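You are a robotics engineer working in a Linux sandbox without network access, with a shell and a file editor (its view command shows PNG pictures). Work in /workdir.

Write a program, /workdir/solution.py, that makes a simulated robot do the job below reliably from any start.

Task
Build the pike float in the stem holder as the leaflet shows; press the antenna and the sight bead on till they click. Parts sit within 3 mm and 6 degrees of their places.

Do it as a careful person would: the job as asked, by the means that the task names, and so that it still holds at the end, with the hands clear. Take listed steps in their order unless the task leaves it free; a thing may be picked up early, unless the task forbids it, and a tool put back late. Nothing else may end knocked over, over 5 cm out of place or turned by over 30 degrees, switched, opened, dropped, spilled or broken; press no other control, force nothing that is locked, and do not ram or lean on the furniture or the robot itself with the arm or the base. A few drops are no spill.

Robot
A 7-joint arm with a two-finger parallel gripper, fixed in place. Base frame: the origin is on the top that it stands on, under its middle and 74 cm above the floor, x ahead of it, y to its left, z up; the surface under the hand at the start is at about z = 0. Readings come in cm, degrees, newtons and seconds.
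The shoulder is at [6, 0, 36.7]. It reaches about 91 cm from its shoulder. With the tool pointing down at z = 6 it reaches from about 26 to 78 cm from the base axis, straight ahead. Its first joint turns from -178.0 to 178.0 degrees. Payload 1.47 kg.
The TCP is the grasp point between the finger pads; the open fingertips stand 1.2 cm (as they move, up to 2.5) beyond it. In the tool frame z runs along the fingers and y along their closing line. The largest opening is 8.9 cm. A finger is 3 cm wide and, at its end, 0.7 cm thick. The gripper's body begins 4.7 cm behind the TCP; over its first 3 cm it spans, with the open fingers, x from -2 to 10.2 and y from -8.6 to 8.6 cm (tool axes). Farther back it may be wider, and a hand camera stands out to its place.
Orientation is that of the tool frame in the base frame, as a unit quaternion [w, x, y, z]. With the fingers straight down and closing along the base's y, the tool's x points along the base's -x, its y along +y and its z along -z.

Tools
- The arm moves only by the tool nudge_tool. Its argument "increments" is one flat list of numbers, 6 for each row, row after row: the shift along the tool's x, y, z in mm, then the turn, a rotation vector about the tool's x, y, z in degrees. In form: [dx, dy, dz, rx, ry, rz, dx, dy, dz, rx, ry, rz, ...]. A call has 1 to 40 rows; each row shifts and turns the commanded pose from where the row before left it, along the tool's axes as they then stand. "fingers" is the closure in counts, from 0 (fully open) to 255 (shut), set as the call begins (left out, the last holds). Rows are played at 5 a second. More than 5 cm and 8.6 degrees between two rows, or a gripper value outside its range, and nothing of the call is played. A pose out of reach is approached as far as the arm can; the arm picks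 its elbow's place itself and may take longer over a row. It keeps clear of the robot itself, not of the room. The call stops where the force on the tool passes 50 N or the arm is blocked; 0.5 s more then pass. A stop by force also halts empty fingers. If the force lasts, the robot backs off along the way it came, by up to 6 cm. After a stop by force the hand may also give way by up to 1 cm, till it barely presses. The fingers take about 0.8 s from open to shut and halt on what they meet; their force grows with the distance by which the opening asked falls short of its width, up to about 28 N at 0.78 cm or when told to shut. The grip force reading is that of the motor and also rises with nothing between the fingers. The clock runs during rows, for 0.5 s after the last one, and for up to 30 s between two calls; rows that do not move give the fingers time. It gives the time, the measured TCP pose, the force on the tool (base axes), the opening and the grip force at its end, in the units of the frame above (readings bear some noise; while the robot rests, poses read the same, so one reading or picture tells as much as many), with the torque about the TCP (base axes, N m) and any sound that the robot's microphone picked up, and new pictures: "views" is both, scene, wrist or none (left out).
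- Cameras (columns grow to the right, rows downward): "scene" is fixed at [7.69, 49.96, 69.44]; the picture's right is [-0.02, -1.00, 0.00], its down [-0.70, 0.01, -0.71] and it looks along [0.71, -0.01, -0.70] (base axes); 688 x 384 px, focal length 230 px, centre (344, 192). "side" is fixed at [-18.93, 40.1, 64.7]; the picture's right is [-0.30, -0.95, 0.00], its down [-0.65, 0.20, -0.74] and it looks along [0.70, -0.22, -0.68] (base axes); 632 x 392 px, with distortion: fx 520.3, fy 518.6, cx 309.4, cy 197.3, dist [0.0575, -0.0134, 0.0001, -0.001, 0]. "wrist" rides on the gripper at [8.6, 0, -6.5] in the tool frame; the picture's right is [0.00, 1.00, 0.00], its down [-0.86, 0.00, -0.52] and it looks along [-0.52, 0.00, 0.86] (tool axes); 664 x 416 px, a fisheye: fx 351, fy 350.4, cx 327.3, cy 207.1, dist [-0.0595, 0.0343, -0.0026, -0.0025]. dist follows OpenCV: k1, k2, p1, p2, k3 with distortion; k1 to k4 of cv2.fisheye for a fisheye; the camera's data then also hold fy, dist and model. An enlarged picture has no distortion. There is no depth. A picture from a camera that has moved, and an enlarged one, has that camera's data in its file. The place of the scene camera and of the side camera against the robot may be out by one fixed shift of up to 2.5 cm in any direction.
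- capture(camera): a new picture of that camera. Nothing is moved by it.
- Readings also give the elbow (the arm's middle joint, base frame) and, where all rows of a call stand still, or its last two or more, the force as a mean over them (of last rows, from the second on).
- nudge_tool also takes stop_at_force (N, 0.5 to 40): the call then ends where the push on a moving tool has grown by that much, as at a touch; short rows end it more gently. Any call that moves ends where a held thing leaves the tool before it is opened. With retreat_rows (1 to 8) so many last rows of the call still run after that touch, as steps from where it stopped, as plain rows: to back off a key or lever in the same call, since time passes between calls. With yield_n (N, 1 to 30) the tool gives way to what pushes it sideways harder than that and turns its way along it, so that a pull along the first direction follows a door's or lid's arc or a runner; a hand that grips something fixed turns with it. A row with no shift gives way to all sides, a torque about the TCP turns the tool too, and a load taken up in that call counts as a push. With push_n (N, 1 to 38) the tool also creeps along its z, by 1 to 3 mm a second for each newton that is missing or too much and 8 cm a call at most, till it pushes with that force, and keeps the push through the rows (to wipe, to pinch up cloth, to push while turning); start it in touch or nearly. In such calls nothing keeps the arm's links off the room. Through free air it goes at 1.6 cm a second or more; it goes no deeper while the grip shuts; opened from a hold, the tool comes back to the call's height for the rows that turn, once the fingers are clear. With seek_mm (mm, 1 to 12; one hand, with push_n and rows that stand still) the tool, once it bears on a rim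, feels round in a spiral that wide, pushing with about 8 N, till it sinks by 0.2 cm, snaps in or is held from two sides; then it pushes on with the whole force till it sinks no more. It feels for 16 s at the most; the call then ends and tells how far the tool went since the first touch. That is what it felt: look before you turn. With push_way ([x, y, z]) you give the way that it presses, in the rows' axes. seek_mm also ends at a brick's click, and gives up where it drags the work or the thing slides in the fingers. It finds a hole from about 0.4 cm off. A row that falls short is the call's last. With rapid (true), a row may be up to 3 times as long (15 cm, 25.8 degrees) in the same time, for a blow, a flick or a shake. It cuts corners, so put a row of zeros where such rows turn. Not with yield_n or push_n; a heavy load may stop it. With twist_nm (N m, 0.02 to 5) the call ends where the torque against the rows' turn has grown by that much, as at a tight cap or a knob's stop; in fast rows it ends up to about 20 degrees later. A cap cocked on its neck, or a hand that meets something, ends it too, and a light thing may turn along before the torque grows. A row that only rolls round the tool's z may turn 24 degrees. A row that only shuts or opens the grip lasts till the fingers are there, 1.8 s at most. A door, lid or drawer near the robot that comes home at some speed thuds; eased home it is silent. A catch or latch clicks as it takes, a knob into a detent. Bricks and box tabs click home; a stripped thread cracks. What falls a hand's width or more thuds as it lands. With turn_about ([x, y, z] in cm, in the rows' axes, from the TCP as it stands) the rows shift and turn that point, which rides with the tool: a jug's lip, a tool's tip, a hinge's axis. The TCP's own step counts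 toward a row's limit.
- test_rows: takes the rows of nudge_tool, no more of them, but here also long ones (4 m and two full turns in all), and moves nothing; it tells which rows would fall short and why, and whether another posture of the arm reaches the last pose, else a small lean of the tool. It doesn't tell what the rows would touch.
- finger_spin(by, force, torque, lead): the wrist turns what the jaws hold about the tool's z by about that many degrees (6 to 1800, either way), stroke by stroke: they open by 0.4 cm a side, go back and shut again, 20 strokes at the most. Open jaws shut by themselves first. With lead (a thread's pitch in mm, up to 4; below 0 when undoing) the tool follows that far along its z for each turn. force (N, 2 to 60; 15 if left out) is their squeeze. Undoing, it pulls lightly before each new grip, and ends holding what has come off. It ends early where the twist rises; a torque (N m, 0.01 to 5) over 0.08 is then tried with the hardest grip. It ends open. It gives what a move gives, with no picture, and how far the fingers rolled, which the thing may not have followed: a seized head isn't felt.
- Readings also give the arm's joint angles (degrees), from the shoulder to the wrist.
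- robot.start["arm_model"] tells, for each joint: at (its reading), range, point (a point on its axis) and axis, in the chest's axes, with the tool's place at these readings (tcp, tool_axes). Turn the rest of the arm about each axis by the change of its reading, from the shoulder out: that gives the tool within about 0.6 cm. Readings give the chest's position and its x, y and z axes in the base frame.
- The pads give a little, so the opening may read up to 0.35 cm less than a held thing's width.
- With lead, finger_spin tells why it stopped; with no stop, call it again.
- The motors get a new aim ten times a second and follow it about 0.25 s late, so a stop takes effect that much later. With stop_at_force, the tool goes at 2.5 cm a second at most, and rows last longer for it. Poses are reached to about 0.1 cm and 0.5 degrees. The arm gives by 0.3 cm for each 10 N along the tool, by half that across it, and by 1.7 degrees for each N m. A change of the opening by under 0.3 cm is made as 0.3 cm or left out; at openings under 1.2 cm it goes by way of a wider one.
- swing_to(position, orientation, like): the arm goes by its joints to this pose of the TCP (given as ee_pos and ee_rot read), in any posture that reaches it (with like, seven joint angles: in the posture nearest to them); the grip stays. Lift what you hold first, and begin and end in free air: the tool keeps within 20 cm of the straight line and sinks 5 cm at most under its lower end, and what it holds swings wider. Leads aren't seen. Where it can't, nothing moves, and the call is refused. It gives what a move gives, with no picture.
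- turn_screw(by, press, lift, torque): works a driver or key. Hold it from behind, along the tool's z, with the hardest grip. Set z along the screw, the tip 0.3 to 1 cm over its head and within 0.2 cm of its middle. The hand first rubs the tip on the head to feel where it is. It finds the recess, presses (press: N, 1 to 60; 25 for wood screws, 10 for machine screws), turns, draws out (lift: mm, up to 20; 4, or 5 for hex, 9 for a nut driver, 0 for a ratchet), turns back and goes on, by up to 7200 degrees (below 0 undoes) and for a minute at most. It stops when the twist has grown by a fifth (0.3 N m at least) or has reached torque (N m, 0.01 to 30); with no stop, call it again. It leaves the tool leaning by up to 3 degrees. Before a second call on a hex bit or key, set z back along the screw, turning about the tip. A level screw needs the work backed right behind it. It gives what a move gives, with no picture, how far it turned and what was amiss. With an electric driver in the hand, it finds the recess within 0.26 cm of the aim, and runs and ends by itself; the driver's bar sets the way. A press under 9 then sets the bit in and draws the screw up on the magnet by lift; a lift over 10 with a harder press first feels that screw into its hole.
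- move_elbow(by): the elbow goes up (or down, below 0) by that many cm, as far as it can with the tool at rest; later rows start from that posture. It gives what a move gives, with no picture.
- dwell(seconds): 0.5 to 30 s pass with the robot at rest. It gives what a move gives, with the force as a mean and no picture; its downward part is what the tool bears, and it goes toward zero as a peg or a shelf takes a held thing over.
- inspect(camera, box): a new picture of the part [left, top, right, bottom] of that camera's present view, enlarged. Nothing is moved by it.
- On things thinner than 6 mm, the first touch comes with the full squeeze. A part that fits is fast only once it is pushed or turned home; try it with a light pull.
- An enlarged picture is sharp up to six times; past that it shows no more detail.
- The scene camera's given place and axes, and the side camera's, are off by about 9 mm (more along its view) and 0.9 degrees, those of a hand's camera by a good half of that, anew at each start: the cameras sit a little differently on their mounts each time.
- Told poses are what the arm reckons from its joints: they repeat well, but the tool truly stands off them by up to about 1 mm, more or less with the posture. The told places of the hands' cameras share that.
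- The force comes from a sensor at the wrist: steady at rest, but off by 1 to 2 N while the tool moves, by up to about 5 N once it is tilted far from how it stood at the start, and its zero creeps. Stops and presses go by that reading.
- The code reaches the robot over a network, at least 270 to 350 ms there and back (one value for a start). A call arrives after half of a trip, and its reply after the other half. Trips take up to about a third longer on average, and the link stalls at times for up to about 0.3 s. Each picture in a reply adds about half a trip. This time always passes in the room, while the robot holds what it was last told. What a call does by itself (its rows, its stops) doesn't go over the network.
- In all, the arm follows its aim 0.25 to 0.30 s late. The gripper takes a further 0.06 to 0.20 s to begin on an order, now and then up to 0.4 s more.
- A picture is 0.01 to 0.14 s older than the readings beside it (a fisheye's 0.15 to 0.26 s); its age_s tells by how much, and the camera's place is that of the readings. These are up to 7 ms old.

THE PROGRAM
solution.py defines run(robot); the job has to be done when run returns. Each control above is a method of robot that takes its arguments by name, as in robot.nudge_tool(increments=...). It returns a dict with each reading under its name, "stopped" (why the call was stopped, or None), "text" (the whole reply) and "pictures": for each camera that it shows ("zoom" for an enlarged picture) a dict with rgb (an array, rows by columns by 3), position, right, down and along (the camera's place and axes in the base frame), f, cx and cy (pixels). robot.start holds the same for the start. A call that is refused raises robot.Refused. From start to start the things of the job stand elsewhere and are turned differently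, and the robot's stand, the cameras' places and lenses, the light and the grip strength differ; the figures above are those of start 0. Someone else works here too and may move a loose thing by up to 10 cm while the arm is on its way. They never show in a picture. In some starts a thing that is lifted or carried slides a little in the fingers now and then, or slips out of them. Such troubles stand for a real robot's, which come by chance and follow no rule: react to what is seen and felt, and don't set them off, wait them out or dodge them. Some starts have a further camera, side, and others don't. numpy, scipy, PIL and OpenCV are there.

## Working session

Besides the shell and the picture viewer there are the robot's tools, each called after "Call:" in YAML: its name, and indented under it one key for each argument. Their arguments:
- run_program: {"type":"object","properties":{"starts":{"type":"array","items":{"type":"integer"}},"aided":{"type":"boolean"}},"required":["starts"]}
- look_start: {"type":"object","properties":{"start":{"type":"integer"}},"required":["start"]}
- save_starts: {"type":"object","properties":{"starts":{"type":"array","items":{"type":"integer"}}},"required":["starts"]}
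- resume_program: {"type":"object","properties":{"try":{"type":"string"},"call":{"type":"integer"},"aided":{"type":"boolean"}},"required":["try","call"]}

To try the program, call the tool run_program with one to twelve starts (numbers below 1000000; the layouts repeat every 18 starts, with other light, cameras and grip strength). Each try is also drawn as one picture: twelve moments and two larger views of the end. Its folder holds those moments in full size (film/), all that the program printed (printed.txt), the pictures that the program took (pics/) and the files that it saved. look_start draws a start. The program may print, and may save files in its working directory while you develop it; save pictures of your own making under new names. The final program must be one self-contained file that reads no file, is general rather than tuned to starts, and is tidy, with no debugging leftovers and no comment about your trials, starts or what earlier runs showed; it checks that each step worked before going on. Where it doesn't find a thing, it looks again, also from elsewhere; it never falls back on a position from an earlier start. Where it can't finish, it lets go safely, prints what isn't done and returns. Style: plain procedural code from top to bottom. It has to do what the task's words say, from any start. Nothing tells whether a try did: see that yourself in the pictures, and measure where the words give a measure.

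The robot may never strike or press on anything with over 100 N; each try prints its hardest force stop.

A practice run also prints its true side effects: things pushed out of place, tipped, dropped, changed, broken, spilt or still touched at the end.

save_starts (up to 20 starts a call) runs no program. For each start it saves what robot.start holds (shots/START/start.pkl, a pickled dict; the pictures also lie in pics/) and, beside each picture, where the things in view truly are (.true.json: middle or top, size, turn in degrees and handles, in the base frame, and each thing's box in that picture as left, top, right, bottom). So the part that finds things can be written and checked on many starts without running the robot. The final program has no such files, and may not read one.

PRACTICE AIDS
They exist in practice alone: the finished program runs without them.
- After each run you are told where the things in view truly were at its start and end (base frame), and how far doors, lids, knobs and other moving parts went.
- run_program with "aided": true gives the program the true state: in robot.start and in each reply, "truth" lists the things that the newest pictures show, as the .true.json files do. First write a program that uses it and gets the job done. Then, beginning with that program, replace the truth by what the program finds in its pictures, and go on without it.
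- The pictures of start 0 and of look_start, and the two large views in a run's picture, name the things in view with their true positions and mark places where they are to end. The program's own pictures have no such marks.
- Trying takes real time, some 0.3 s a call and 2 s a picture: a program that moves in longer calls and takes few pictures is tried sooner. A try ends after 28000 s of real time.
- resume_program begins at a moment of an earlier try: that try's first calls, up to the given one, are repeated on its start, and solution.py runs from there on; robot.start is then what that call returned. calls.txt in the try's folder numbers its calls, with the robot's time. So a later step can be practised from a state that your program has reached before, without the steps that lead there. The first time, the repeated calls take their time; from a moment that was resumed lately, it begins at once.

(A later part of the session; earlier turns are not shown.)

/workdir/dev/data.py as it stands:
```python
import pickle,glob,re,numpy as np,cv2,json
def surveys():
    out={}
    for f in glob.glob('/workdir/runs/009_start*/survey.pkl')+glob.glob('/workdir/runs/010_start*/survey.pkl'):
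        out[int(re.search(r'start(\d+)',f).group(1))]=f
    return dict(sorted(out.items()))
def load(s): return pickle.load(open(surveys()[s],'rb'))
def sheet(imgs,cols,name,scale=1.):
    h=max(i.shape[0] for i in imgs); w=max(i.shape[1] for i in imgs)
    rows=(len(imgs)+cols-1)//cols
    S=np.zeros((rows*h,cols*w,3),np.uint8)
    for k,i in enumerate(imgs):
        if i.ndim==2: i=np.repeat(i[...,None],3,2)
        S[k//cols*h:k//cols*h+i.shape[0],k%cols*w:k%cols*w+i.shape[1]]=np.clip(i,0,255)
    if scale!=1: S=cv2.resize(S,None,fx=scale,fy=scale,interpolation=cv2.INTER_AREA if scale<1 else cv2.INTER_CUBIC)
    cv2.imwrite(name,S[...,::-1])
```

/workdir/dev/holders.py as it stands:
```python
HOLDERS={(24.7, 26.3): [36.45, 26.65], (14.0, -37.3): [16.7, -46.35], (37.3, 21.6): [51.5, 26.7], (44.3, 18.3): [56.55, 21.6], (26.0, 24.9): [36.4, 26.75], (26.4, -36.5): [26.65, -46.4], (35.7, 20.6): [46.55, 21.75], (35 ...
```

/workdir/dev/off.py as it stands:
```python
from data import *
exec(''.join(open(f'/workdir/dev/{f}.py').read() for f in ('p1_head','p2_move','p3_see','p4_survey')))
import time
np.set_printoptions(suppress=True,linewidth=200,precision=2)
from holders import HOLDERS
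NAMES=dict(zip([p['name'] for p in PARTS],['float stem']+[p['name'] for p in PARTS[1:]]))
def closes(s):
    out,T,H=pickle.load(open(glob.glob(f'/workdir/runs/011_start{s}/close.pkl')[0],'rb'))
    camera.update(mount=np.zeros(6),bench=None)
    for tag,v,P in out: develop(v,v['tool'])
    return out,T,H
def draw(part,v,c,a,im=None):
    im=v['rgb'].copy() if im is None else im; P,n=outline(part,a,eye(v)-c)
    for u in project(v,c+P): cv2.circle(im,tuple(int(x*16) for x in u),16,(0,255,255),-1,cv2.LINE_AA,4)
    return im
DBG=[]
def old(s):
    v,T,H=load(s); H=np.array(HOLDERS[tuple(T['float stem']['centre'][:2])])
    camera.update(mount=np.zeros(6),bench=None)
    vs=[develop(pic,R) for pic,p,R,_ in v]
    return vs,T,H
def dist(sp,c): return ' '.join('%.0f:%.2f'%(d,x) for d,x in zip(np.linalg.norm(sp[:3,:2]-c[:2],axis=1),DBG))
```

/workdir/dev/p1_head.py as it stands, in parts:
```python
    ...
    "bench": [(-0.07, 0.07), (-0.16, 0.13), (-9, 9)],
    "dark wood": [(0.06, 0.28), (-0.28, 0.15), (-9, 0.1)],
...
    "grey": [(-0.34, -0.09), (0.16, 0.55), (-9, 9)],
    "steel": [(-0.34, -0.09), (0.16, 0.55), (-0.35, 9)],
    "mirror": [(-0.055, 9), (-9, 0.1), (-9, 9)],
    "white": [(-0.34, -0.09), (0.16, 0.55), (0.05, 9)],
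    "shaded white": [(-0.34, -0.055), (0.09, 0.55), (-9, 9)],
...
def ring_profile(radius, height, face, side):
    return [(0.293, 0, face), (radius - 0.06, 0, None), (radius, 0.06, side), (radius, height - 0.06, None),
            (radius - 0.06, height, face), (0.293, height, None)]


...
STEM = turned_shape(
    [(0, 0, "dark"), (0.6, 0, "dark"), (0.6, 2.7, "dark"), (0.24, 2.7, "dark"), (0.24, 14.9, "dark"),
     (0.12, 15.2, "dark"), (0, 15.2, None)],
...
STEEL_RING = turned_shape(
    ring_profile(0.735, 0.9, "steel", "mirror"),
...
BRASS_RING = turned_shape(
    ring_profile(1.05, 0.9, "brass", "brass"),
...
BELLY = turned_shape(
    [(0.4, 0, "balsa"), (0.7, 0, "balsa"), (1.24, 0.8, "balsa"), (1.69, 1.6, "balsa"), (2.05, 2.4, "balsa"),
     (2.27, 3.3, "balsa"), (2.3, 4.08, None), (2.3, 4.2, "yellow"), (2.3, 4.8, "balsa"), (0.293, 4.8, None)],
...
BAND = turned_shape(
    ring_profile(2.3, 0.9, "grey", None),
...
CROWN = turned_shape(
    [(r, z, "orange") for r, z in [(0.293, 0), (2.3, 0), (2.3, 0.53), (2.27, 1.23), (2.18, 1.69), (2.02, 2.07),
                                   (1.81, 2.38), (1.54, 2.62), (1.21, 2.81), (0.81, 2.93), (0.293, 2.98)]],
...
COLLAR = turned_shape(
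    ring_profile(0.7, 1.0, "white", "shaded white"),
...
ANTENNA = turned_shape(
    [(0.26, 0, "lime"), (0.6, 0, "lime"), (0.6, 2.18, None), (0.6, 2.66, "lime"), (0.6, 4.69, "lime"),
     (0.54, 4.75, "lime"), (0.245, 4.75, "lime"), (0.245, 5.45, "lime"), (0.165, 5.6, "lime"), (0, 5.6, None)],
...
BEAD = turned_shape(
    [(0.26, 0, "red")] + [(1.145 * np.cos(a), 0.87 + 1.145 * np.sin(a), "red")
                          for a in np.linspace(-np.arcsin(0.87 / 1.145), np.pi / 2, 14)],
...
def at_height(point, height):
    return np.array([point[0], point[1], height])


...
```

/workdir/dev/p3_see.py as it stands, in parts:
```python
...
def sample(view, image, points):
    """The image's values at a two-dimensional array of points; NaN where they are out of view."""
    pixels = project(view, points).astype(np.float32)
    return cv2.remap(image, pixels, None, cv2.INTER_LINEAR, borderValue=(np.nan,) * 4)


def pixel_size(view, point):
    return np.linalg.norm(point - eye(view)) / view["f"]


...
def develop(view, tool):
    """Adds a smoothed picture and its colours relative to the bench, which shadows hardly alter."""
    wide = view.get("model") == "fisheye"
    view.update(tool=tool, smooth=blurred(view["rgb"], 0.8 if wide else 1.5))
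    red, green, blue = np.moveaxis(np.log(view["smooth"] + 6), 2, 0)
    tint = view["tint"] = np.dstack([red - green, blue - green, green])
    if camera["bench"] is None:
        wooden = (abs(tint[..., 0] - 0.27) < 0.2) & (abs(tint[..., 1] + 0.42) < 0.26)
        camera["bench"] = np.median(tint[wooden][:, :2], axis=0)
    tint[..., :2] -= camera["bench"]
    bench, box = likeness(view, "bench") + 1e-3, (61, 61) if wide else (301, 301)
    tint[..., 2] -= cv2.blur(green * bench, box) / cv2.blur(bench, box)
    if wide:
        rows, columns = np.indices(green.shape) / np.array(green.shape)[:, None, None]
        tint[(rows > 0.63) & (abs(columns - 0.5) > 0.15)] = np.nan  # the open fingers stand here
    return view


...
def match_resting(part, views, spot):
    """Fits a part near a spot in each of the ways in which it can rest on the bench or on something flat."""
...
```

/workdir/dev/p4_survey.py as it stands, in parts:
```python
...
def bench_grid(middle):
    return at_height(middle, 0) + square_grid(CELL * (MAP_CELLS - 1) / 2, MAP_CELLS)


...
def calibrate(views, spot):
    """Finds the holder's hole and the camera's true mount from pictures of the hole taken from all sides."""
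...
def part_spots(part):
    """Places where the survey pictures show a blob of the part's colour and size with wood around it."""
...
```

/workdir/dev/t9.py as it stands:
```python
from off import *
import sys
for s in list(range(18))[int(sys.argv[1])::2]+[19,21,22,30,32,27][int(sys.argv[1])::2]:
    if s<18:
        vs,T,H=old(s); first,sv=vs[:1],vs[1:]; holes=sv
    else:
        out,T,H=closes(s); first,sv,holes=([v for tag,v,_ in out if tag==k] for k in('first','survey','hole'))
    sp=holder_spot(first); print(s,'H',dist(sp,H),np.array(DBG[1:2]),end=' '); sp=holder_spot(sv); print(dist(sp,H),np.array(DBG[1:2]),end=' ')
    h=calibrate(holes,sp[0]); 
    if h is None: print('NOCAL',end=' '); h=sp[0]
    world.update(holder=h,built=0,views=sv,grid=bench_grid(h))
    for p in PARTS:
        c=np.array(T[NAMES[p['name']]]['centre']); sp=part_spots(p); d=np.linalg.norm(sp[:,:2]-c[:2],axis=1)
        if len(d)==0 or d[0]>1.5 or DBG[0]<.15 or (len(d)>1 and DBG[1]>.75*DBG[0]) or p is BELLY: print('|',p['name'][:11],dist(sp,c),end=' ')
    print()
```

```bash
cd /workdir/dev; python - <<'EOF'
s=open('p1_head.py').read()
s=s.replace('"dark wood": [(0.06, 0.28), (-0.28, 0.15), (-9, 0.1)]','"dark wood": [(0.06, 0.28), (-0.28, 0.15), (-9, 9)]')
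s=s.replace('"steel": [(-0.34, -0.09), (0.16, 0.55), (-0.35, 9)]','"steel": [(-0.34, -0.09), (0.16, 0.55), (-0.25, 0.2)]')
s=s.replace('ring_profile(0.735, 0.9, "steel", "mirror")','ring_profile(0.735, 0.9, "grey", "mirror")')
s=s.replace('"white": [(-0.34, -0.09), (0.16, 0.55), (0.05, 9)]','"white": [(-0.34, -0.09), (0.16, 0.55), (0.12, 9)]')
open('p1_head.py','w').write(s)
s=open('p3_see.py').read()
s=s.replace('(61, 61) if wide','(31, 31) if wide')
open('p3_see.py','w').write(s)
EOF
sed -i 's/ or p is BELLY: print/ or (p is BELLY and DBG[0]<.25): print/; s/print(s,.H.,dist(sp,H),np.array(DBG\[1:2\]),end=. .); sp=holder_spot(sv); print(dist(sp,H),np.array(DBG\[1:2\]),end=. .)/print(s,dist(sp,H),end=" "); sp=holder_spot(sv); print(dist(sp,H),end=" ")/' t9.py
python t9.py 0 > o0.txt & python t9.py 1 > o1.txt; wait; sort -n o0.txt o1.txt
cat > t11.py <<'EOF'
from off import *
ims=[]
for s in (19,21,22,30,32,27):
    out,T,H=closes(s); calibrate([v for tag,v,_ in out if tag=='hole'],at_height(H,3)); print(s,end=' ')
    for p,o in [(STEEL_RING,STEEL_RING),(STEEL_RING,COLLAR),(COLLAR,COLLAR),(COLLAR,STEEL_RING),(BEAD,BEAD),(BEAD,CROWN),(BRASS_RING,BELLY),(STEEL_RING,BAND),(BELLY,BRASS_RING),(BELLY,ANTENNA),(STEM,STEM),(STEM,ANTENNA)]:
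        n=NAMES[o['name']]; vs=[v for tag,v,_ in out if tag==n]; c,a,sc=match_resting(p,vs,np.array(T[n]['centre'])); print(p['name'][-9:-4]+'/'+o['name'][-9:-4],'%.2f'%sc,end='  ')
        if p is o and p in (BEAD,STEM) and s in(19,30): ims.append(draw(p,vs[0],c,a))
    vs=[v for tag,v,_ in out if tag=='float stem']
    for p,n in [(STEEL_RING,'steel spacer'),(BRASS_RING,'thumb nut')]: print(n,'%.2f'%match_resting(p,vs,np.array(T[n]['centre']))[2],end=' ')
    print()
sheet(ims,4,'a.png',.75)
EOF
python t11.py
```

```text
0 0:0.60 0:0.68 | small steel 0:0.41 15:0.34 20:0.28 
1 1:0.31 0:0.56 | small steel 0:0.45 14:0.37 22:0.24 | balsa belly 0:0.20 27:0.19 41:0.17 | white colla 18:0.29 25:0.20 0:0.18 
2 1:0.23 0:0.80 | small steel 8:0.44 0:0.41 13:0.37 | large brass 0:0.54 35:0.47 41:0.38 
3 0:0.22 0:0.74 | stem 0:0.14 5:0.07 | small steel 0:0.52 7:0.43 14:0.36 | large brass 0:0.61 38:0.46 45:0.37 
4 1:0.54 0:0.67 | stem 0:0.14 | balsa belly 2:0.17 72:0.17 48:0.17 | white colla 0:0.46 26:0.43 18:0.37 
5 1:0.21 0:0.59 | stem 1:0.15 | white colla 32:0.43 54:0.42 23:0.40 
6 1:0.42 0:0.72 
7 0:0.33 0:0.76 | stem 0:0.12 | white colla 0:0.48 14:0.45 13:0.29 
8 0:0.59 0:0.75 | small steel 12:0.44 9:0.33 0:0.31 | large brass 0:0.55 31:0.43 36:0.32 
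9 1:0.18 0:0.72 | small steel 0:0.46 6:0.45 10:0.36 | large brass 0:0.53 35:0.43 41:0.34 
10 0:0.54 0:0.70 | stem 0:0.14 5:0.07 | white colla 0:0.56 19:0.44 18:0.39 
11 1:0.53 0:0.58 | small steel 0:0.35 14:0.30 14:0.15 | white colla 0:0.49 30:0.40 24:0.32 
12 0:0.33 0:0.74 | stem 0:0.10 8:0.05 12:0.05 | small steel 0:0.39 17:0.36 | white colla 0:0.50 8:0.46 
13 1:0.30 0:0.41 | small steel 29:0.30 22:0.27 0:0.18 
14 0:0.33 0:0.77 | small steel 0:0.49 10:0.41 5:0.34 | black band 20:0.23 10:0.19 38:0.13 
15 1:0.55 0:0.61 | small steel 20:0.43 15:0.39 0:0.35 | large brass 0:0.59 30:0.45 36:0.35 
16 0:0.25 0:0.83 | stem 0:0.15 | small steel 0:0.43 15:0.41 8:0.31 | white colla 0:0.44 28:0.39 
17 1:0.57 0:0.46 | small steel 0:0.44 10:0.39 11:0.37 
19 0:0.36 0:0.53 | stem 0:0.14 8:0.09 | small steel 0:0.41 13:0.36 21:0.24 | white colla 18:0.21 0:0.17 25:0.17 
21 0:0.19 0:0.47 | stem 0:0.10 13:0.05 12:0.05 
22 1:0.53 0:0.60 | balsa belly 2:0.16 37:0.12 69:0.12 | white colla 18:0.34 0:0.34 26:0.24 
27 0:0.18 0:0.62 | stem 0:0.10 7:0.05 12:0.04 | small steel 0:0.37 6:0.32 9:0.28 
30 1:0.28 0:0.54 | stem 0:0.09 11:0.04 7:0.04 | small steel 0:0.44 19:0.35 18:0.28 
32 0:0.38 0:0.60 | stem 0:0.11 5:0.09 5:0.07 | small steel 0:0.42 10:0.33 6:0.28 | black band 18:0.18 12:0.17 38:0.14 
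19 teel /teel  0.92  Traceback (most recent call last):
  File "/workdir/dev/t11.py", line 7, in <module>
    if p is o and p in (BEAD,STEM) and s in(19,30): ims.append(draw(p,vs[0],c,a))
                  ^^^^^^^^^^^^^^^^
ValueError: operands could not be broadcast together with shapes (15,2) (6,2) 
```

View /workdir/dev/a.png

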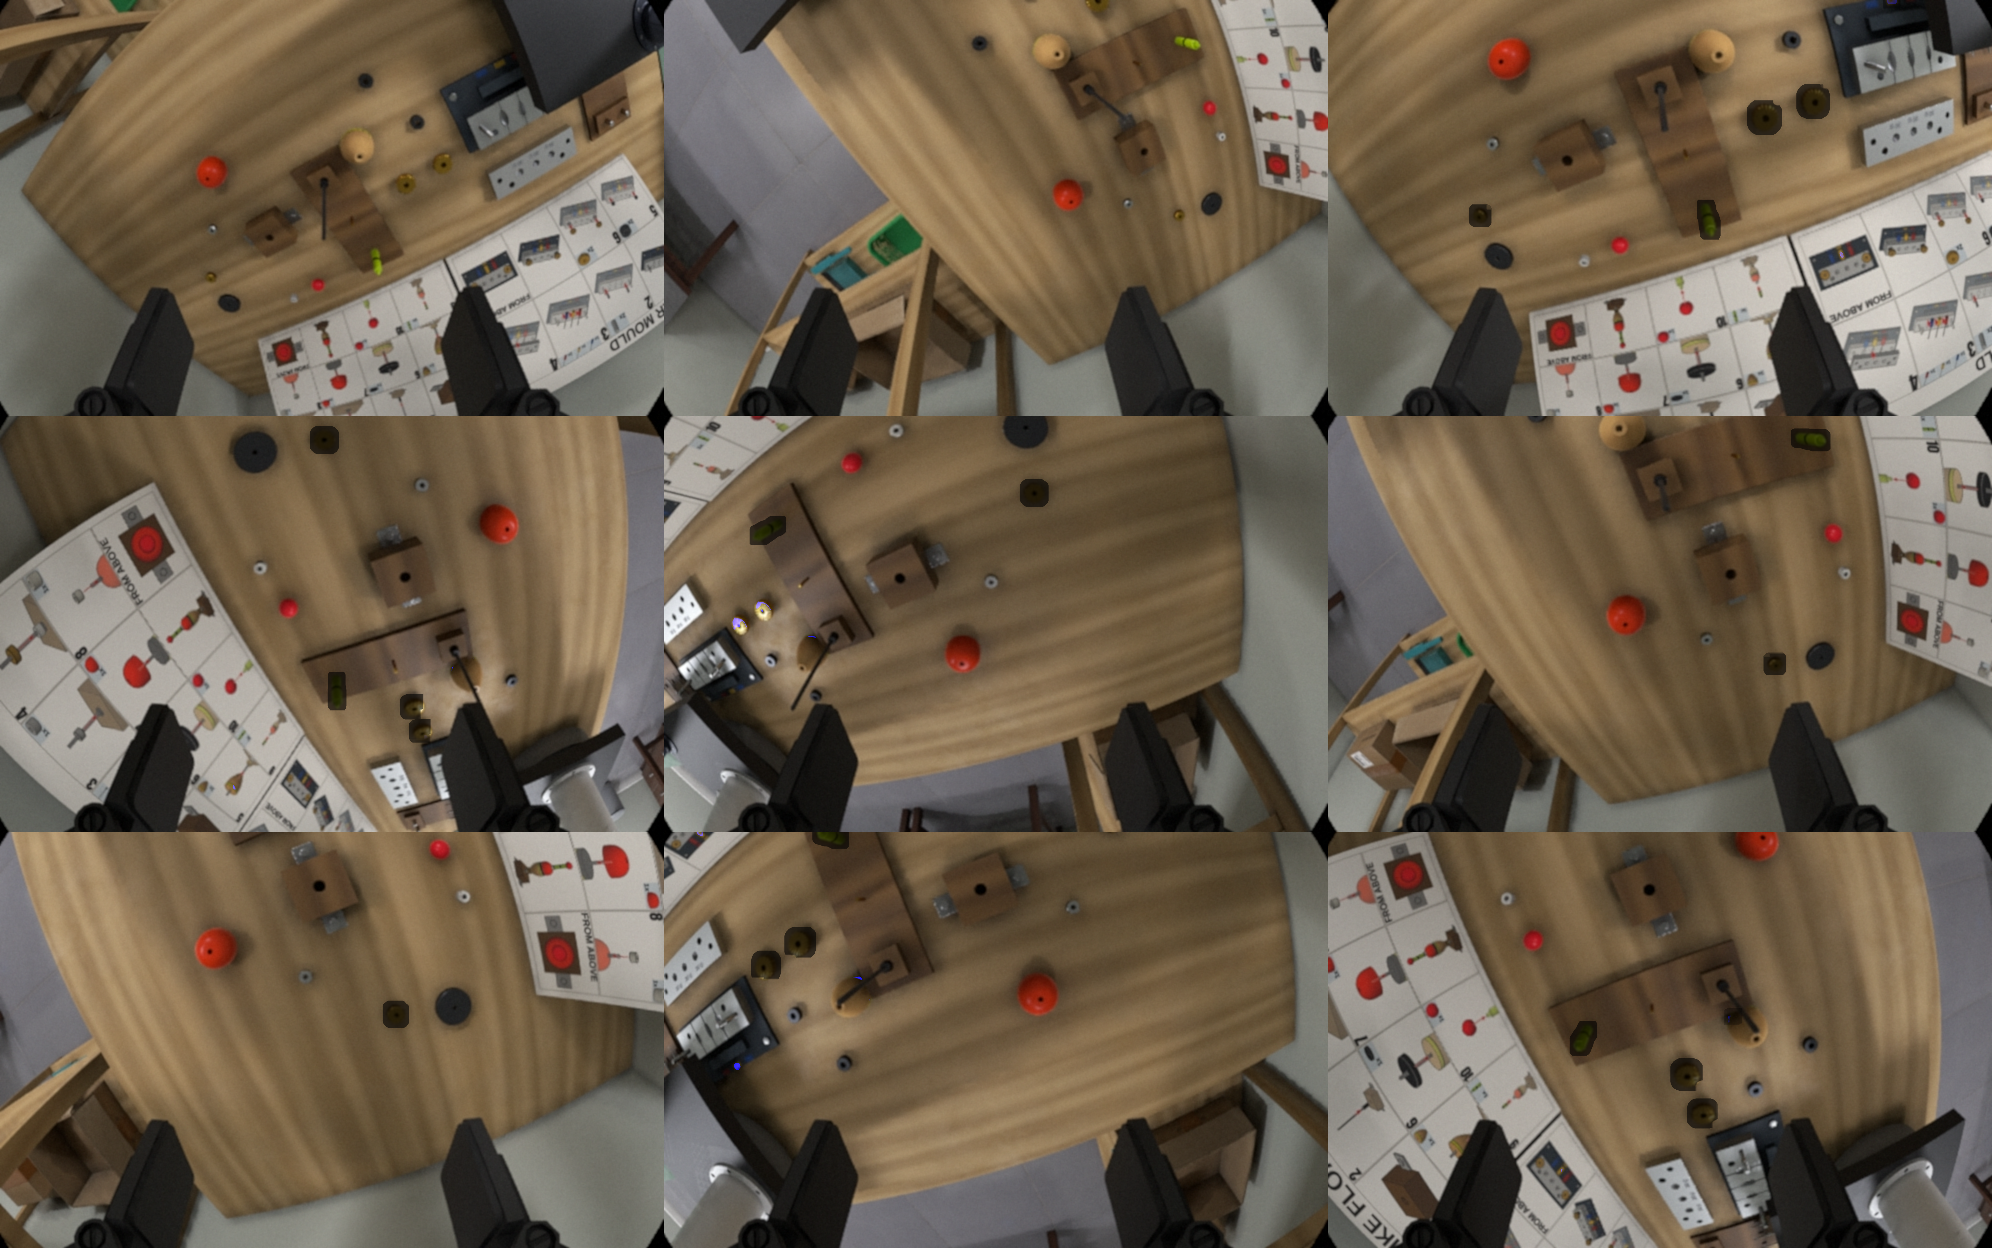

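```bash
cd /workdir/dev; sed -i 's/p in (BEAD,STEM)/(p is BEAD or p is STEM)/' t11.py; python t11.py > o2.txt &
cd /workdir/dev; cat > t12.py <<'EOF'
from off import *
for s in [1,2,4,5,8,13,15,17,19,22]:
    if s<18:
        vs,T,H=old(s); first,sv=vs[:1],vs[1:]; holes=sv
    else:
        out,T,H=closes(s); first,sv,holes=([v for tag,v,_ in out if tag==k] for k in('first','survey','hole'))
    h=calibrate(holes,at_height(H,3)); world.update(holder=h,built=0,views=sv,grid=bench_grid(h)); print(s,end='')
    for p in (STEEL_RING,COLLAR,BRASS_RING,BELLY):
        c=np.array(T[NAMES[p['name']]]['centre']); sp=part_spots(p)[:5]; print(' |',p['name'][6:11],end=' ')
        for x,d in zip(sp,list(DBG)):
            seeing = [view for view in sv if np.isfinite(sample(view, view["tint"], x[None,None])).all()]
            nearest = sorted(seeing, key=lambda view: pixel_size(view, x))[:4]
            q=dict(p,tilts=[0]) if p is not BELLY else p
            print('%.0f:%.2f'%(np.linalg.norm(x[:2]-c[:2]),match_resting(q,nearest,x)[2] if nearest else -1),end=' ')
    print()
EOF
python t12.py; wait; cat o2.txt
```

```text
1 | steel 0:0.71 14:0.52 22:0.72  | colla 18:0.64 25:0.40 0:0.38 36:0.73  | brass 0:0.90 40:0.70 46:0.67  | belly 0:0.55 27:0.17 41:0.05 49:0.05 39:0.03 
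2 | steel 8:0.46 0:0.86 13:0.62 36:0.75  | colla 0:0.94  | brass 0:0.75 35:0.80 41:0.76  | belly 0:0.76 38:0.08 15:0.04 47:0.07 42:0.06 
4 | steel 0:0.72  | colla 0:0.87 26:0.64 18:0.60  | brass 0:0.94  | belly 2:0.36 72:0.17 48:0.10 52:0.04 29:0.04 
5 | steel 0:0.59 22:0.50 30:0.57  | colla 32:0.69 54:0.73 23:0.63  | brass 0:0.83 17:0.70  | belly 0:0.84 20:0.09 18:0.09 6:0.26 21:0.03 
8 | steel 12:0.49 9:0.68 0:0.90  | colla 0:0.92 18:0.61  | brass 0:0.95 31:0.80 36:0.73  | belly 1:0.94 42:0.15 19:0.06 39:0.15 37:0.12 
13 | steel 29:0.57 22:0.55 0:0.67  | colla 0:0.97 11:0.47 19:0.68 16:0.46  | brass 0:0.97 31:0.87 37:0.76  | belly 1:0.94 20:0.06 33:0.07 31:0.16 13:0.06 
15 | steel 20:0.47 15:0.67 0:0.60  | colla 0:0.96 10:0.72  | brass 0:0.94 30:0.79 36:0.73  | belly 0:0.79 48:0.01 52:0.05 72:0.15 57:0.05 
17 | steel 0:0.75 10:0.53 11:0.65  | colla 0:0.96  | brass 0:0.91 26:0.84 32:0.74  | belly 0:0.79 
19 | steel 0:0.77 13:0.61 21:0.77  | colla 18:0.65 0:0.27 25:0.26 36:0.70 45:0.65  | brass 0:0.87 40:0.76 46:0.66  | belly 0:0.55 21:0.15 
22 | steel 0:0.70 12:0.61  | colla 18:0.77 0:0.85 26:0.39  | brass 0:0.97 26:0.80 32:0.85  | belly 2:0.42 37:0.06 69:0.15 14:0.09 51:0.03 
19 teel /teel  0.92  teel /te co 0.36  te co/te co 0.25  te co/teel  0.35  ight /ight  0.78  ight /nge c 0.01  rass /lsa b 0.02  teel /lack  0.32  lsa b/rass  0.01  lsa b/e ant 0.06  / 0.68  /e ant 0.00  steel spacer 0.56 thumb nut 0.18 
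21 teel /teel  0.90  teel /te co 0.60  te co/te co 1.00  te co/teel  0.38  ight /ight  0.76  ight /nge c 0.04  rass /lsa b 0.02  teel /lack  0.33  lsa b/rass  0.01  lsa b/e ant 0.06  / 0.74  /e ant 0.00  steel spacer 0.60 thumb nut 0.16 
22 teel /teel  0.88  teel /te co 0.50  te co/te co 0.96  te co/teel  0.39  ight /ight  0.77  ight /nge c 0.02  rass /lsa b 0.02  teel /lack  0.46  lsa b/rass  0.03  lsa b/e ant 0.04  / 0.63  /e ant 0.00  steel spacer 0.52 thumb nut 0.44 
30 teel /teel  0.93  teel /te co 0.54  te co/te co 1.00  te co/teel  0.40  ight /ight  0.55  ight /nge c 0.01  rass /lsa b 0.00  teel /lack  0.37  lsa b/rass  0.04  lsa b/e ant 0.07  / 0.73  /e ant 0.00  steel spacer 0.71 thumb nut 0.45 
32 teel /teel  0.95  teel /te co 0.51  te co/te co 1.00  te co/teel  0.39  ight /ight  0.75  ight /nge c 0.04  rass /lsa b 0.01  teel /lack  0.40  lsa b/rass  0.00  lsa b/e ant 0.05  / 0.73  /e ant 0.00  steel spacer 0.46 thumb nut 0.16 
27 teel /teel  0.99  teel /te co 0.56  te co/te co 1.00  te co/teel  0.47  ight /ight  0.77  ight /nge c 0.01  rass /lsa b 0.01  teel /lack  0.34  lsa b/rass  0.01  lsa b/e ant 0.07  / 0.72  /e ant 0.00  steel spacer 0.70 thumb nut 0.31 
```

```bash
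cd /workdir/dev && ls -la && cat p1_head.py p2_move.py
```

```text
total 53448
drwxr-xr-x 2 agent agent    4096 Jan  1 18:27 .
drwxr-xr-x 7 agent agent    4096 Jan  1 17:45 ..
-rw-r--r-- 1 agent agent 1071918 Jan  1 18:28 a.png
-rw-r--r-- 1 agent agent 2535189 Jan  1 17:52 b.png
-rw-r--r-- 1 agent agent    2338 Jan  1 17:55 collect.py
-rw-r--r-- 1 agent agent    4477 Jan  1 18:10 core.py
-rw-r--r-- 1 agent agent     835 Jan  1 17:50 data.py
-rw-r--r-- 1 agent agent     540 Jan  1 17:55 holders.py
-rw-r--r-- 1 agent agent 2606433 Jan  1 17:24 leaf.png
-rw-r--r-- 1 agent agent    6233 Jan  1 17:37 lib0.py
-rw-r--r-- 1 agent agent 3098441 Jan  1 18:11 m_antennal.png
-rw-r--r-- 1 agent agent 2981775 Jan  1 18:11 m_bandb.png
-rw-r--r-- 1 agent agent 2964369 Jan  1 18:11 m_beadr.png
-rw-r--r-- 1 agent agent 3147459 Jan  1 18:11 m_bellyb.png
-rw-r--r-- 1 agent agent 2997667 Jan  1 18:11 m_collarw.png
-rw-r--r-- 1 agent agent 2975504 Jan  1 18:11 m_crowno.png
-rw-r--r-- 1 agent agent 2956548 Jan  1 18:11 m_ringl.png
-rw-r--r-- 1 agent agent 3022517 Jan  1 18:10 m_rings.png
-rw-r--r-- 1 agent agent 3268648 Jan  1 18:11 m_stemf.png
-rw-r--r-- 1 agent agent    1048 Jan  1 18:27 o0.txt
-rw-r--r-- 1 agent agent     974 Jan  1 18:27 o1.txt
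-rw-r--r-- 1 agent agent    1428 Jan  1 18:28 o2.txt
-rw-r--r-- 1 agent agent    1068 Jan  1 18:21 off.py
-rw-r--r-- 1 agent agent    6451 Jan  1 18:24 p1_head.py
-rw-r--r-- 1 agent agent    4188 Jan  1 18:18 p2_move.py
-rw-r--r-- 1 agent agent   10833 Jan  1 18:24 p3_see.py
-rw-r--r-- 1 agent agent    4877 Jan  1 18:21 p4_survey.py
-rw-r--r-- 1 agent agent 3633086 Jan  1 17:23 sheet_scene0.png
-rw-r--r-- 1 agent agent 3502164 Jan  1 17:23 sheet_scene1.png
-rw-r--r-- 1 agent agent 3321177 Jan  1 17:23 sheet_side0.png
-rw-r--r-- 1 agent agent 3331241 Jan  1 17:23 sheet_side1.png
-rw-r--r-- 1 agent agent 3599266 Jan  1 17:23 sheet_wrist0.png
-rw-r--r-- 1 agent agent 3550103 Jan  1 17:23 sheet_wrist1.png
-rw-r--r-- 1 agent agent     438 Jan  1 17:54 t1.py
-rw-r--r-- 1 agent agent     532 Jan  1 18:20 t10.py
-rw-r--r-- 1 agent agent     889 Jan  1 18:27 t11.py
-rw-r--r-- 1 agent agent     930 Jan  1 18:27 t12.py
-rw-r--r-- 1 agent agent     705 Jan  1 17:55 t2.py
-rw-r--r-- 1 agent agent    2251 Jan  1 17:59 t3.py
-rw-r--r-- 1 agent agent     259 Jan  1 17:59 t4.py
-rw-r--r-- 1 agent agent    3828 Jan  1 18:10 t5.py
-rw-r--r-- 1 agent agent     943 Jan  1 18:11 t6.py
-rw-r--r-- 1 agent agent    2817 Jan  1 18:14 t7.py
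-rw-r--r-- 1 agent agent    2712 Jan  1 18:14 t8.py
-rw-r--r-- 1 agent agent     854 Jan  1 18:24 t9.py
"""Builds the pike float in the stem holder, working from the wrist camera and the force sensor.

Lengths are in cm, angles in degrees, forces in N. A part's pose is its centre and its axis;
the axis is the direction that points up in the finished float.
"""
import cv2
import numpy as np
from scipy import ndimage
from scipy.optimize import least_squares
from scipy.spatial.transform import Rotation

UP = np.array([0.0, 0.0, 1.0])
FULL_OPENING = 8.88
TRAVEL_HEIGHT = 29.0
HOLDER_TOP = 3.0
BOARD_TOP = 1.0
CELL = 0.25
MAP_CELLS = 384
LEVELS = [0.3, 1.6, 3.6, 6.0, 9.0, 13.0]

# Ranges of log(red / green), log(blue / green) and log(brightness), each relative to the bench.
COLOURS = {
    "bench": [(-0.07, 0.07), (-0.16, 0.13), (-9, 9)],
    "dark wood": [(0.06, 0.28), (-0.28, 0.15), (-9, 9)],
    "balsa": [(0.0, 0.11), (-0.3, -0.04), (-0.35, 9)],
    "grey": [(-0.34, -0.09), (0.16, 0.55), (-9, 9)],
    "steel": [(-0.34, -0.09), (0.16, 0.55), (-0.25, 0.2)],
    "mirror": [(-0.055, 9), (-9, 0.1), (-9, 9)],
    "white": [(-0.34, -0.09), (0.16, 0.55), (0.12, 9)],
    "shaded white": [(-0.34, -0.055), (0.09, 0.55), (-9, 9)],
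    "dark": [(-0.3, 0.08), (0.02, 0.55), (-9, -0.35)],
    "brass": [(0.0, 0.4), (-9, -0.35), (-9, 9)],
    "yellow": [(-0.22, 0.02), (-9, -0.28), (-9, 9)],
    "lime": [(-9, -0.2), (-9, -0.5), (-9, 9)],
    "orange": [(0.6, 9), (-9, 0.1), (-9, 9)],
    "red": [(0.6, 9), (0.15, 9), (-9, 9)],
}


# ---------------------------------------------------------------- the parts

def turned_shape(profile, **facts):
    """A round shape. Its profile lists (radius, height, colour of the surface from there on)."""
    points = np.array([point[:2] for point in profile], float)
    paints = [point[2] for point in profile[:-1]]
    height = points[:, 1].max()
    slopes = np.diff(points, axis=0)
    slopes /= np.linalg.norm(slopes, axis=1)[:, None]
    creased = [slopes[i] @ slopes[i + 1] < 0.8 or paints[i] != paints[i + 1] for i in range(len(slopes) - 1)]
    return dict(profile=points - [0, height / 2], slopes=slopes, paints=paints, height=height,
                radius=points[:, 0].max(), creased=[points[0, 0] > 0, *creased, points[-1, 0] > 0], **facts)


def ring_profile(radius, height, face, side):
    return [(0.293, 0, face), (radius - 0.06, 0, None), (radius, 0.06, side), (radius, height - 0.06, None),
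            (radius - 0.06, height, face), (0.293, height, None)]


# seat: the height of the part's underside in the float; grip: the height on the part where the
# fingers take it; tilts: the angles of its axis from the vertical at which it can rest.
STEM = turned_shape(
    [(0, 0, "dark"), (0.6, 0, "dark"), (0.6, 2.7, "dark"), (0.24, 2.7, "dark"), (0.24, 14.9, "dark"),
     (0.12, 15.2, "dark"), (0, 15.2, None)],
    name="stem", colours=["dark"], seat=0.6, grip=12.2, tilts=[0])
STEEL_RING = turned_shape(
    ring_profile(0.735, 0.9, "grey", "mirror"),
    name="small steel ring", colours=["steel"], seat=3.3, grip=0.45, tilts=[0, 90], reversible=True)
BRASS_RING = turned_shape(
    ring_profile(1.05, 0.9, "brass", "brass"),
    name="large brass ring", colours=["brass"], seat=4.2, grip=0.45, tilts=[0, 90], reversible=True)
BELLY = turned_shape(
    [(0.4, 0, "balsa"), (0.7, 0, "balsa"), (1.24, 0.8, "balsa"), (1.69, 1.6, "balsa"), (2.05, 2.4, "balsa"),
     (2.27, 3.3, "balsa"), (2.3, 4.08, None), (2.3, 4.2, "yellow"), (2.3, 4.8, "balsa"), (0.293, 4.8, None)],
    name="balsa belly", colours=["balsa", "yellow"], seat=5.1, grip=4.2, tilts=[0, 73, 180])
BAND = turned_shape(
    ring_profile(2.3, 0.9, "grey", None),
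    name="black band", colours=["grey"], seat=9.9, grip=0.45, tilts=[0], reversible=True)
CROWN = turned_shape(
    [(r, z, "orange") for r, z in [(0.293, 0), (2.3, 0), (2.3, 0.53), (2.27, 1.23), (2.18, 1.69), (2.02, 2.07),
                                   (1.81, 2.38), (1.54, 2.62), (1.21, 2.81), (0.81, 2.93), (0.293, 2.98)]],
    name="orange crown", colours=["orange"], seat=10.8, grip=0.7, tilts=[0, 180])
COLLAR = turned_shape(
    ring_profile(0.7, 1.0, "white", "shaded white"),
    name="white collar", colours=["white"], seat=13.8, grip=0.5, tilts=[0, 90], reversible=True)
ANTENNA = turned_shape(
    [(0.26, 0, "lime"), (0.6, 0, "lime"), (0.6, 2.18, None), (0.6, 2.66, "lime"), (0.6, 4.69, "lime"),
     (0.54, 4.75, "lime"), (0.245, 4.75, "lime"), (0.245, 5.45, "lime"), (0.165, 5.6, "lime"), (0, 5.6, None)],
    name="lime antenna", colours=["lime"], seat=14.9, grip=3.6, tilts=[0, 90], clicks=True)
BEAD = turned_shape(
    [(0.26, 0, "red")] + [(1.145 * np.cos(a), 0.87 + 1.145 * np.sin(a), "red")
                          for a in np.linspace(-np.arcsin(0.87 / 1.145), np.pi / 2, 14)],
    name="red sight bead", colours=["red"], seat=19.7, grip=0.87, tilts=[0, 180], clicks=True)
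PARTS = [STEM, STEEL_RING, BRASS_RING, BELLY, BAND, CROWN, COLLAR, ANTENNA, BEAD]
HOLE = turned_shape([(0.635, 0, None), (0.635, 0.01, None)], name="holder")

now = {}      # the latest readings
arm = {}      # the arm's joint axes
camera = {}   # the wrist camera's lens, its mount and the bench's colour in its pictures
world = {}    # the holder's place, the survey pictures, the obstacles and the parts' poses


# ---------------------------------------------------------------- geometry

def unit(vectors):
    return vectors / (np.linalg.norm(vectors, axis=-1, keepdims=True) + 1e-12)


def turn(degrees):
    """The rotation matrix of a rotation vector."""
    return Rotation.from_rotvec(np.radians(degrees)).as_matrix()


def heading(degrees):
    angle = np.radians(degrees)
    return np.stack([np.cos(angle), np.sin(angle), np.zeros_like(angle)], -1)


def bearing(vector):
    return np.degrees(np.arctan2(vector[1], vector[0]))


def wrapped(degrees):
    return (degrees + 180) % 360 - 180


def at_height(point, height):
    return np.array([point[0], point[1], height])


def tool_axes(yaw, pitch=0.0):
    """Fingers down and the camera looking towards yaw; pitch swings the fingers that way."""
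    return turn([0, 0, yaw]) @ turn([0, -pitch, 0]) @ np.diag([-1.0, 1.0, -1.0])


def square_grid(half, count):
    x, y = np.meshgrid(*[np.linspace(-half, half, count)] * 2, indexing="ij")
    return np.stack([x, y, np.zeros_like(x)], -1)


def rest_height(part, axis):
    """How high the part's centre is above what it rests on."""
    radius, height = part["profile"].T
    return np.max(radius * np.hypot(axis[0], axis[1]) - height * axis[2])


# ---------------------------------------------------------------- moving

def note(reply):
    w, x, y, z = reply["ee_rot"]
    now.update(position=np.array(reply["ee_pos"]), axes=Rotation.from_quat([x, y, z, w]).as_matrix(),
               opening=reply["opening"], force=np.array(reply["ft_force"]), text=reply["text"])
    return not reply.get("stopped")


def learn_arm(start):
    model, chest = start["arm_model"], np.array(start["chest position"])
    arm.update(angles=np.array(model["at"]), limits=np.array(model["range"]), axes=unit(np.array(model["axis"])),
               points=np.array(model["point"]) + chest, tcp=np.array(model["tcp"]) + chest,
               tool=Rotation.from_matrix(np.array(model["tool_axes"]).T).as_matrix())
    arm["base"] = at_height(arm["points"][0], 0)


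def forward(joints):
    """The tool's position and axes, and the joints' points and axes, at these joint angles."""
    rotation, shift, points, axes = np.eye(3), np.zeros(3), [], []
    for point, axis, swivel in zip(arm["points"], arm["axes"], turn(arm["axes"] * (joints - arm["angles"])[:, None])):
        points.append(rotation @ point + shift)
        axes.append(rotation @ axis)
        rotation = rotation @ swivel
        shift = points[-1] - rotation @ point
    return rotation @ arm["tcp"] + shift, rotation @ arm["tool"], np.array(points), np.array(axes)


def posture(position, axes):
    """Joint angles that reach the pose with the elbow up, or None."""
    joints = np.array([bearing(position - arm["base"]), 10, 0, 100, 0, 70, 0])
    roll = forward(joints)[1].T @ axes
    joints[6] = bearing([roll[0, 0] + roll[1, 1], roll[1, 0] - roll[0, 1]])
    free = [0, 1, 3, 4, 5, 6]
    for _ in range(40):
        tcp, tool, points, joint_axes = forward(joints)
        error = np.r_[position - tcp, 30 * Rotation.from_matrix(axes @ tool.T).as_rotvec()]
        if np.linalg.norm(error) < 0.02:
            joints[6] = wrapped(joints[6])
            return joints if (abs(joints - arm["limits"].mean(1)) < np.ptp(arm["limits"], axis=1) / 2 - 5).all() else None
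        jacobian = np.c_[np.cross(joint_axes, tcp - points), 30 * joint_axes].T[:, free]
        step = np.linalg.solve(jacobian.T @ jacobian + np.eye(6), jacobian.T @ error)
        joints[free] += np.degrees(step) * min(1, 0.4 / abs(step).max())
    return None


def swing(robot, position, axes):
    """Travels through free air to a pose. Tells whether it got there."""
    joints = posture(position, axes)
    if joints is None:
        return False
    x, y, z, w = Rotation.from_matrix(axes).as_quat().tolist()
    try:
        return note(robot.swing_to(position=position.tolist(), orientation=[w, x, y, z], like=joints.tolist()))
    except robot.Refused:
        return False


def nudge(robot, shift, axes=None, step=4.0, **options):
    """Moves along a straight line, turning to the given axes. Tells whether it ran unstopped."""
    spin = np.zeros(3) if axes is None else Rotation.from_matrix(now["axes"].T @ axes).as_rotvec(degrees=True)
    count = int(np.clip(np.ceil(max(np.linalg.norm(shift) / step, np.linalg.norm(spin) / 6)), 1, 40))
    rows = [np.r_[10 * shift @ now["axes"] @ turn(spin * i / count), spin] / count for i in range(count)]
    return note(robot.nudge_tool(increments=np.ravel(rows).tolist(), **options))


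def bring(robot, point, target, tolerance=0.04):
    """Brings a point that rides with the tool to a target, correcting what the joints leave over."""
    for _ in range(5):
        miss = target - now["position"] - now["axes"] @ point
        if np.hypot(miss[0], miss[1]) < tolerance and abs(miss[2]) < 0.2 or not nudge(robot, miss):
            return


def rise(robot):
    if now["position"][2] < TRAVEL_HEIGHT - 1:
        nudge(robot, UP * (TRAVEL_HEIGHT - now["position"][2]))


def closure(width):
    return int(np.clip(round(255 * (1 - width / FULL_OPENING)), 0, 255))


def set_fingers(robot, width):
    nudge(robot, np.zeros(3), fingers=closure(width))


def fingertip(width):
    """How far the fingertips stand beyond the TCP at this opening."""
    return np.interp(width, [0, 1.6, 3.3, 4.7, 6.8, FULL_OPENING], [2.46, 2.56, 2.52, 2.38, 1.96, 1.26])
```

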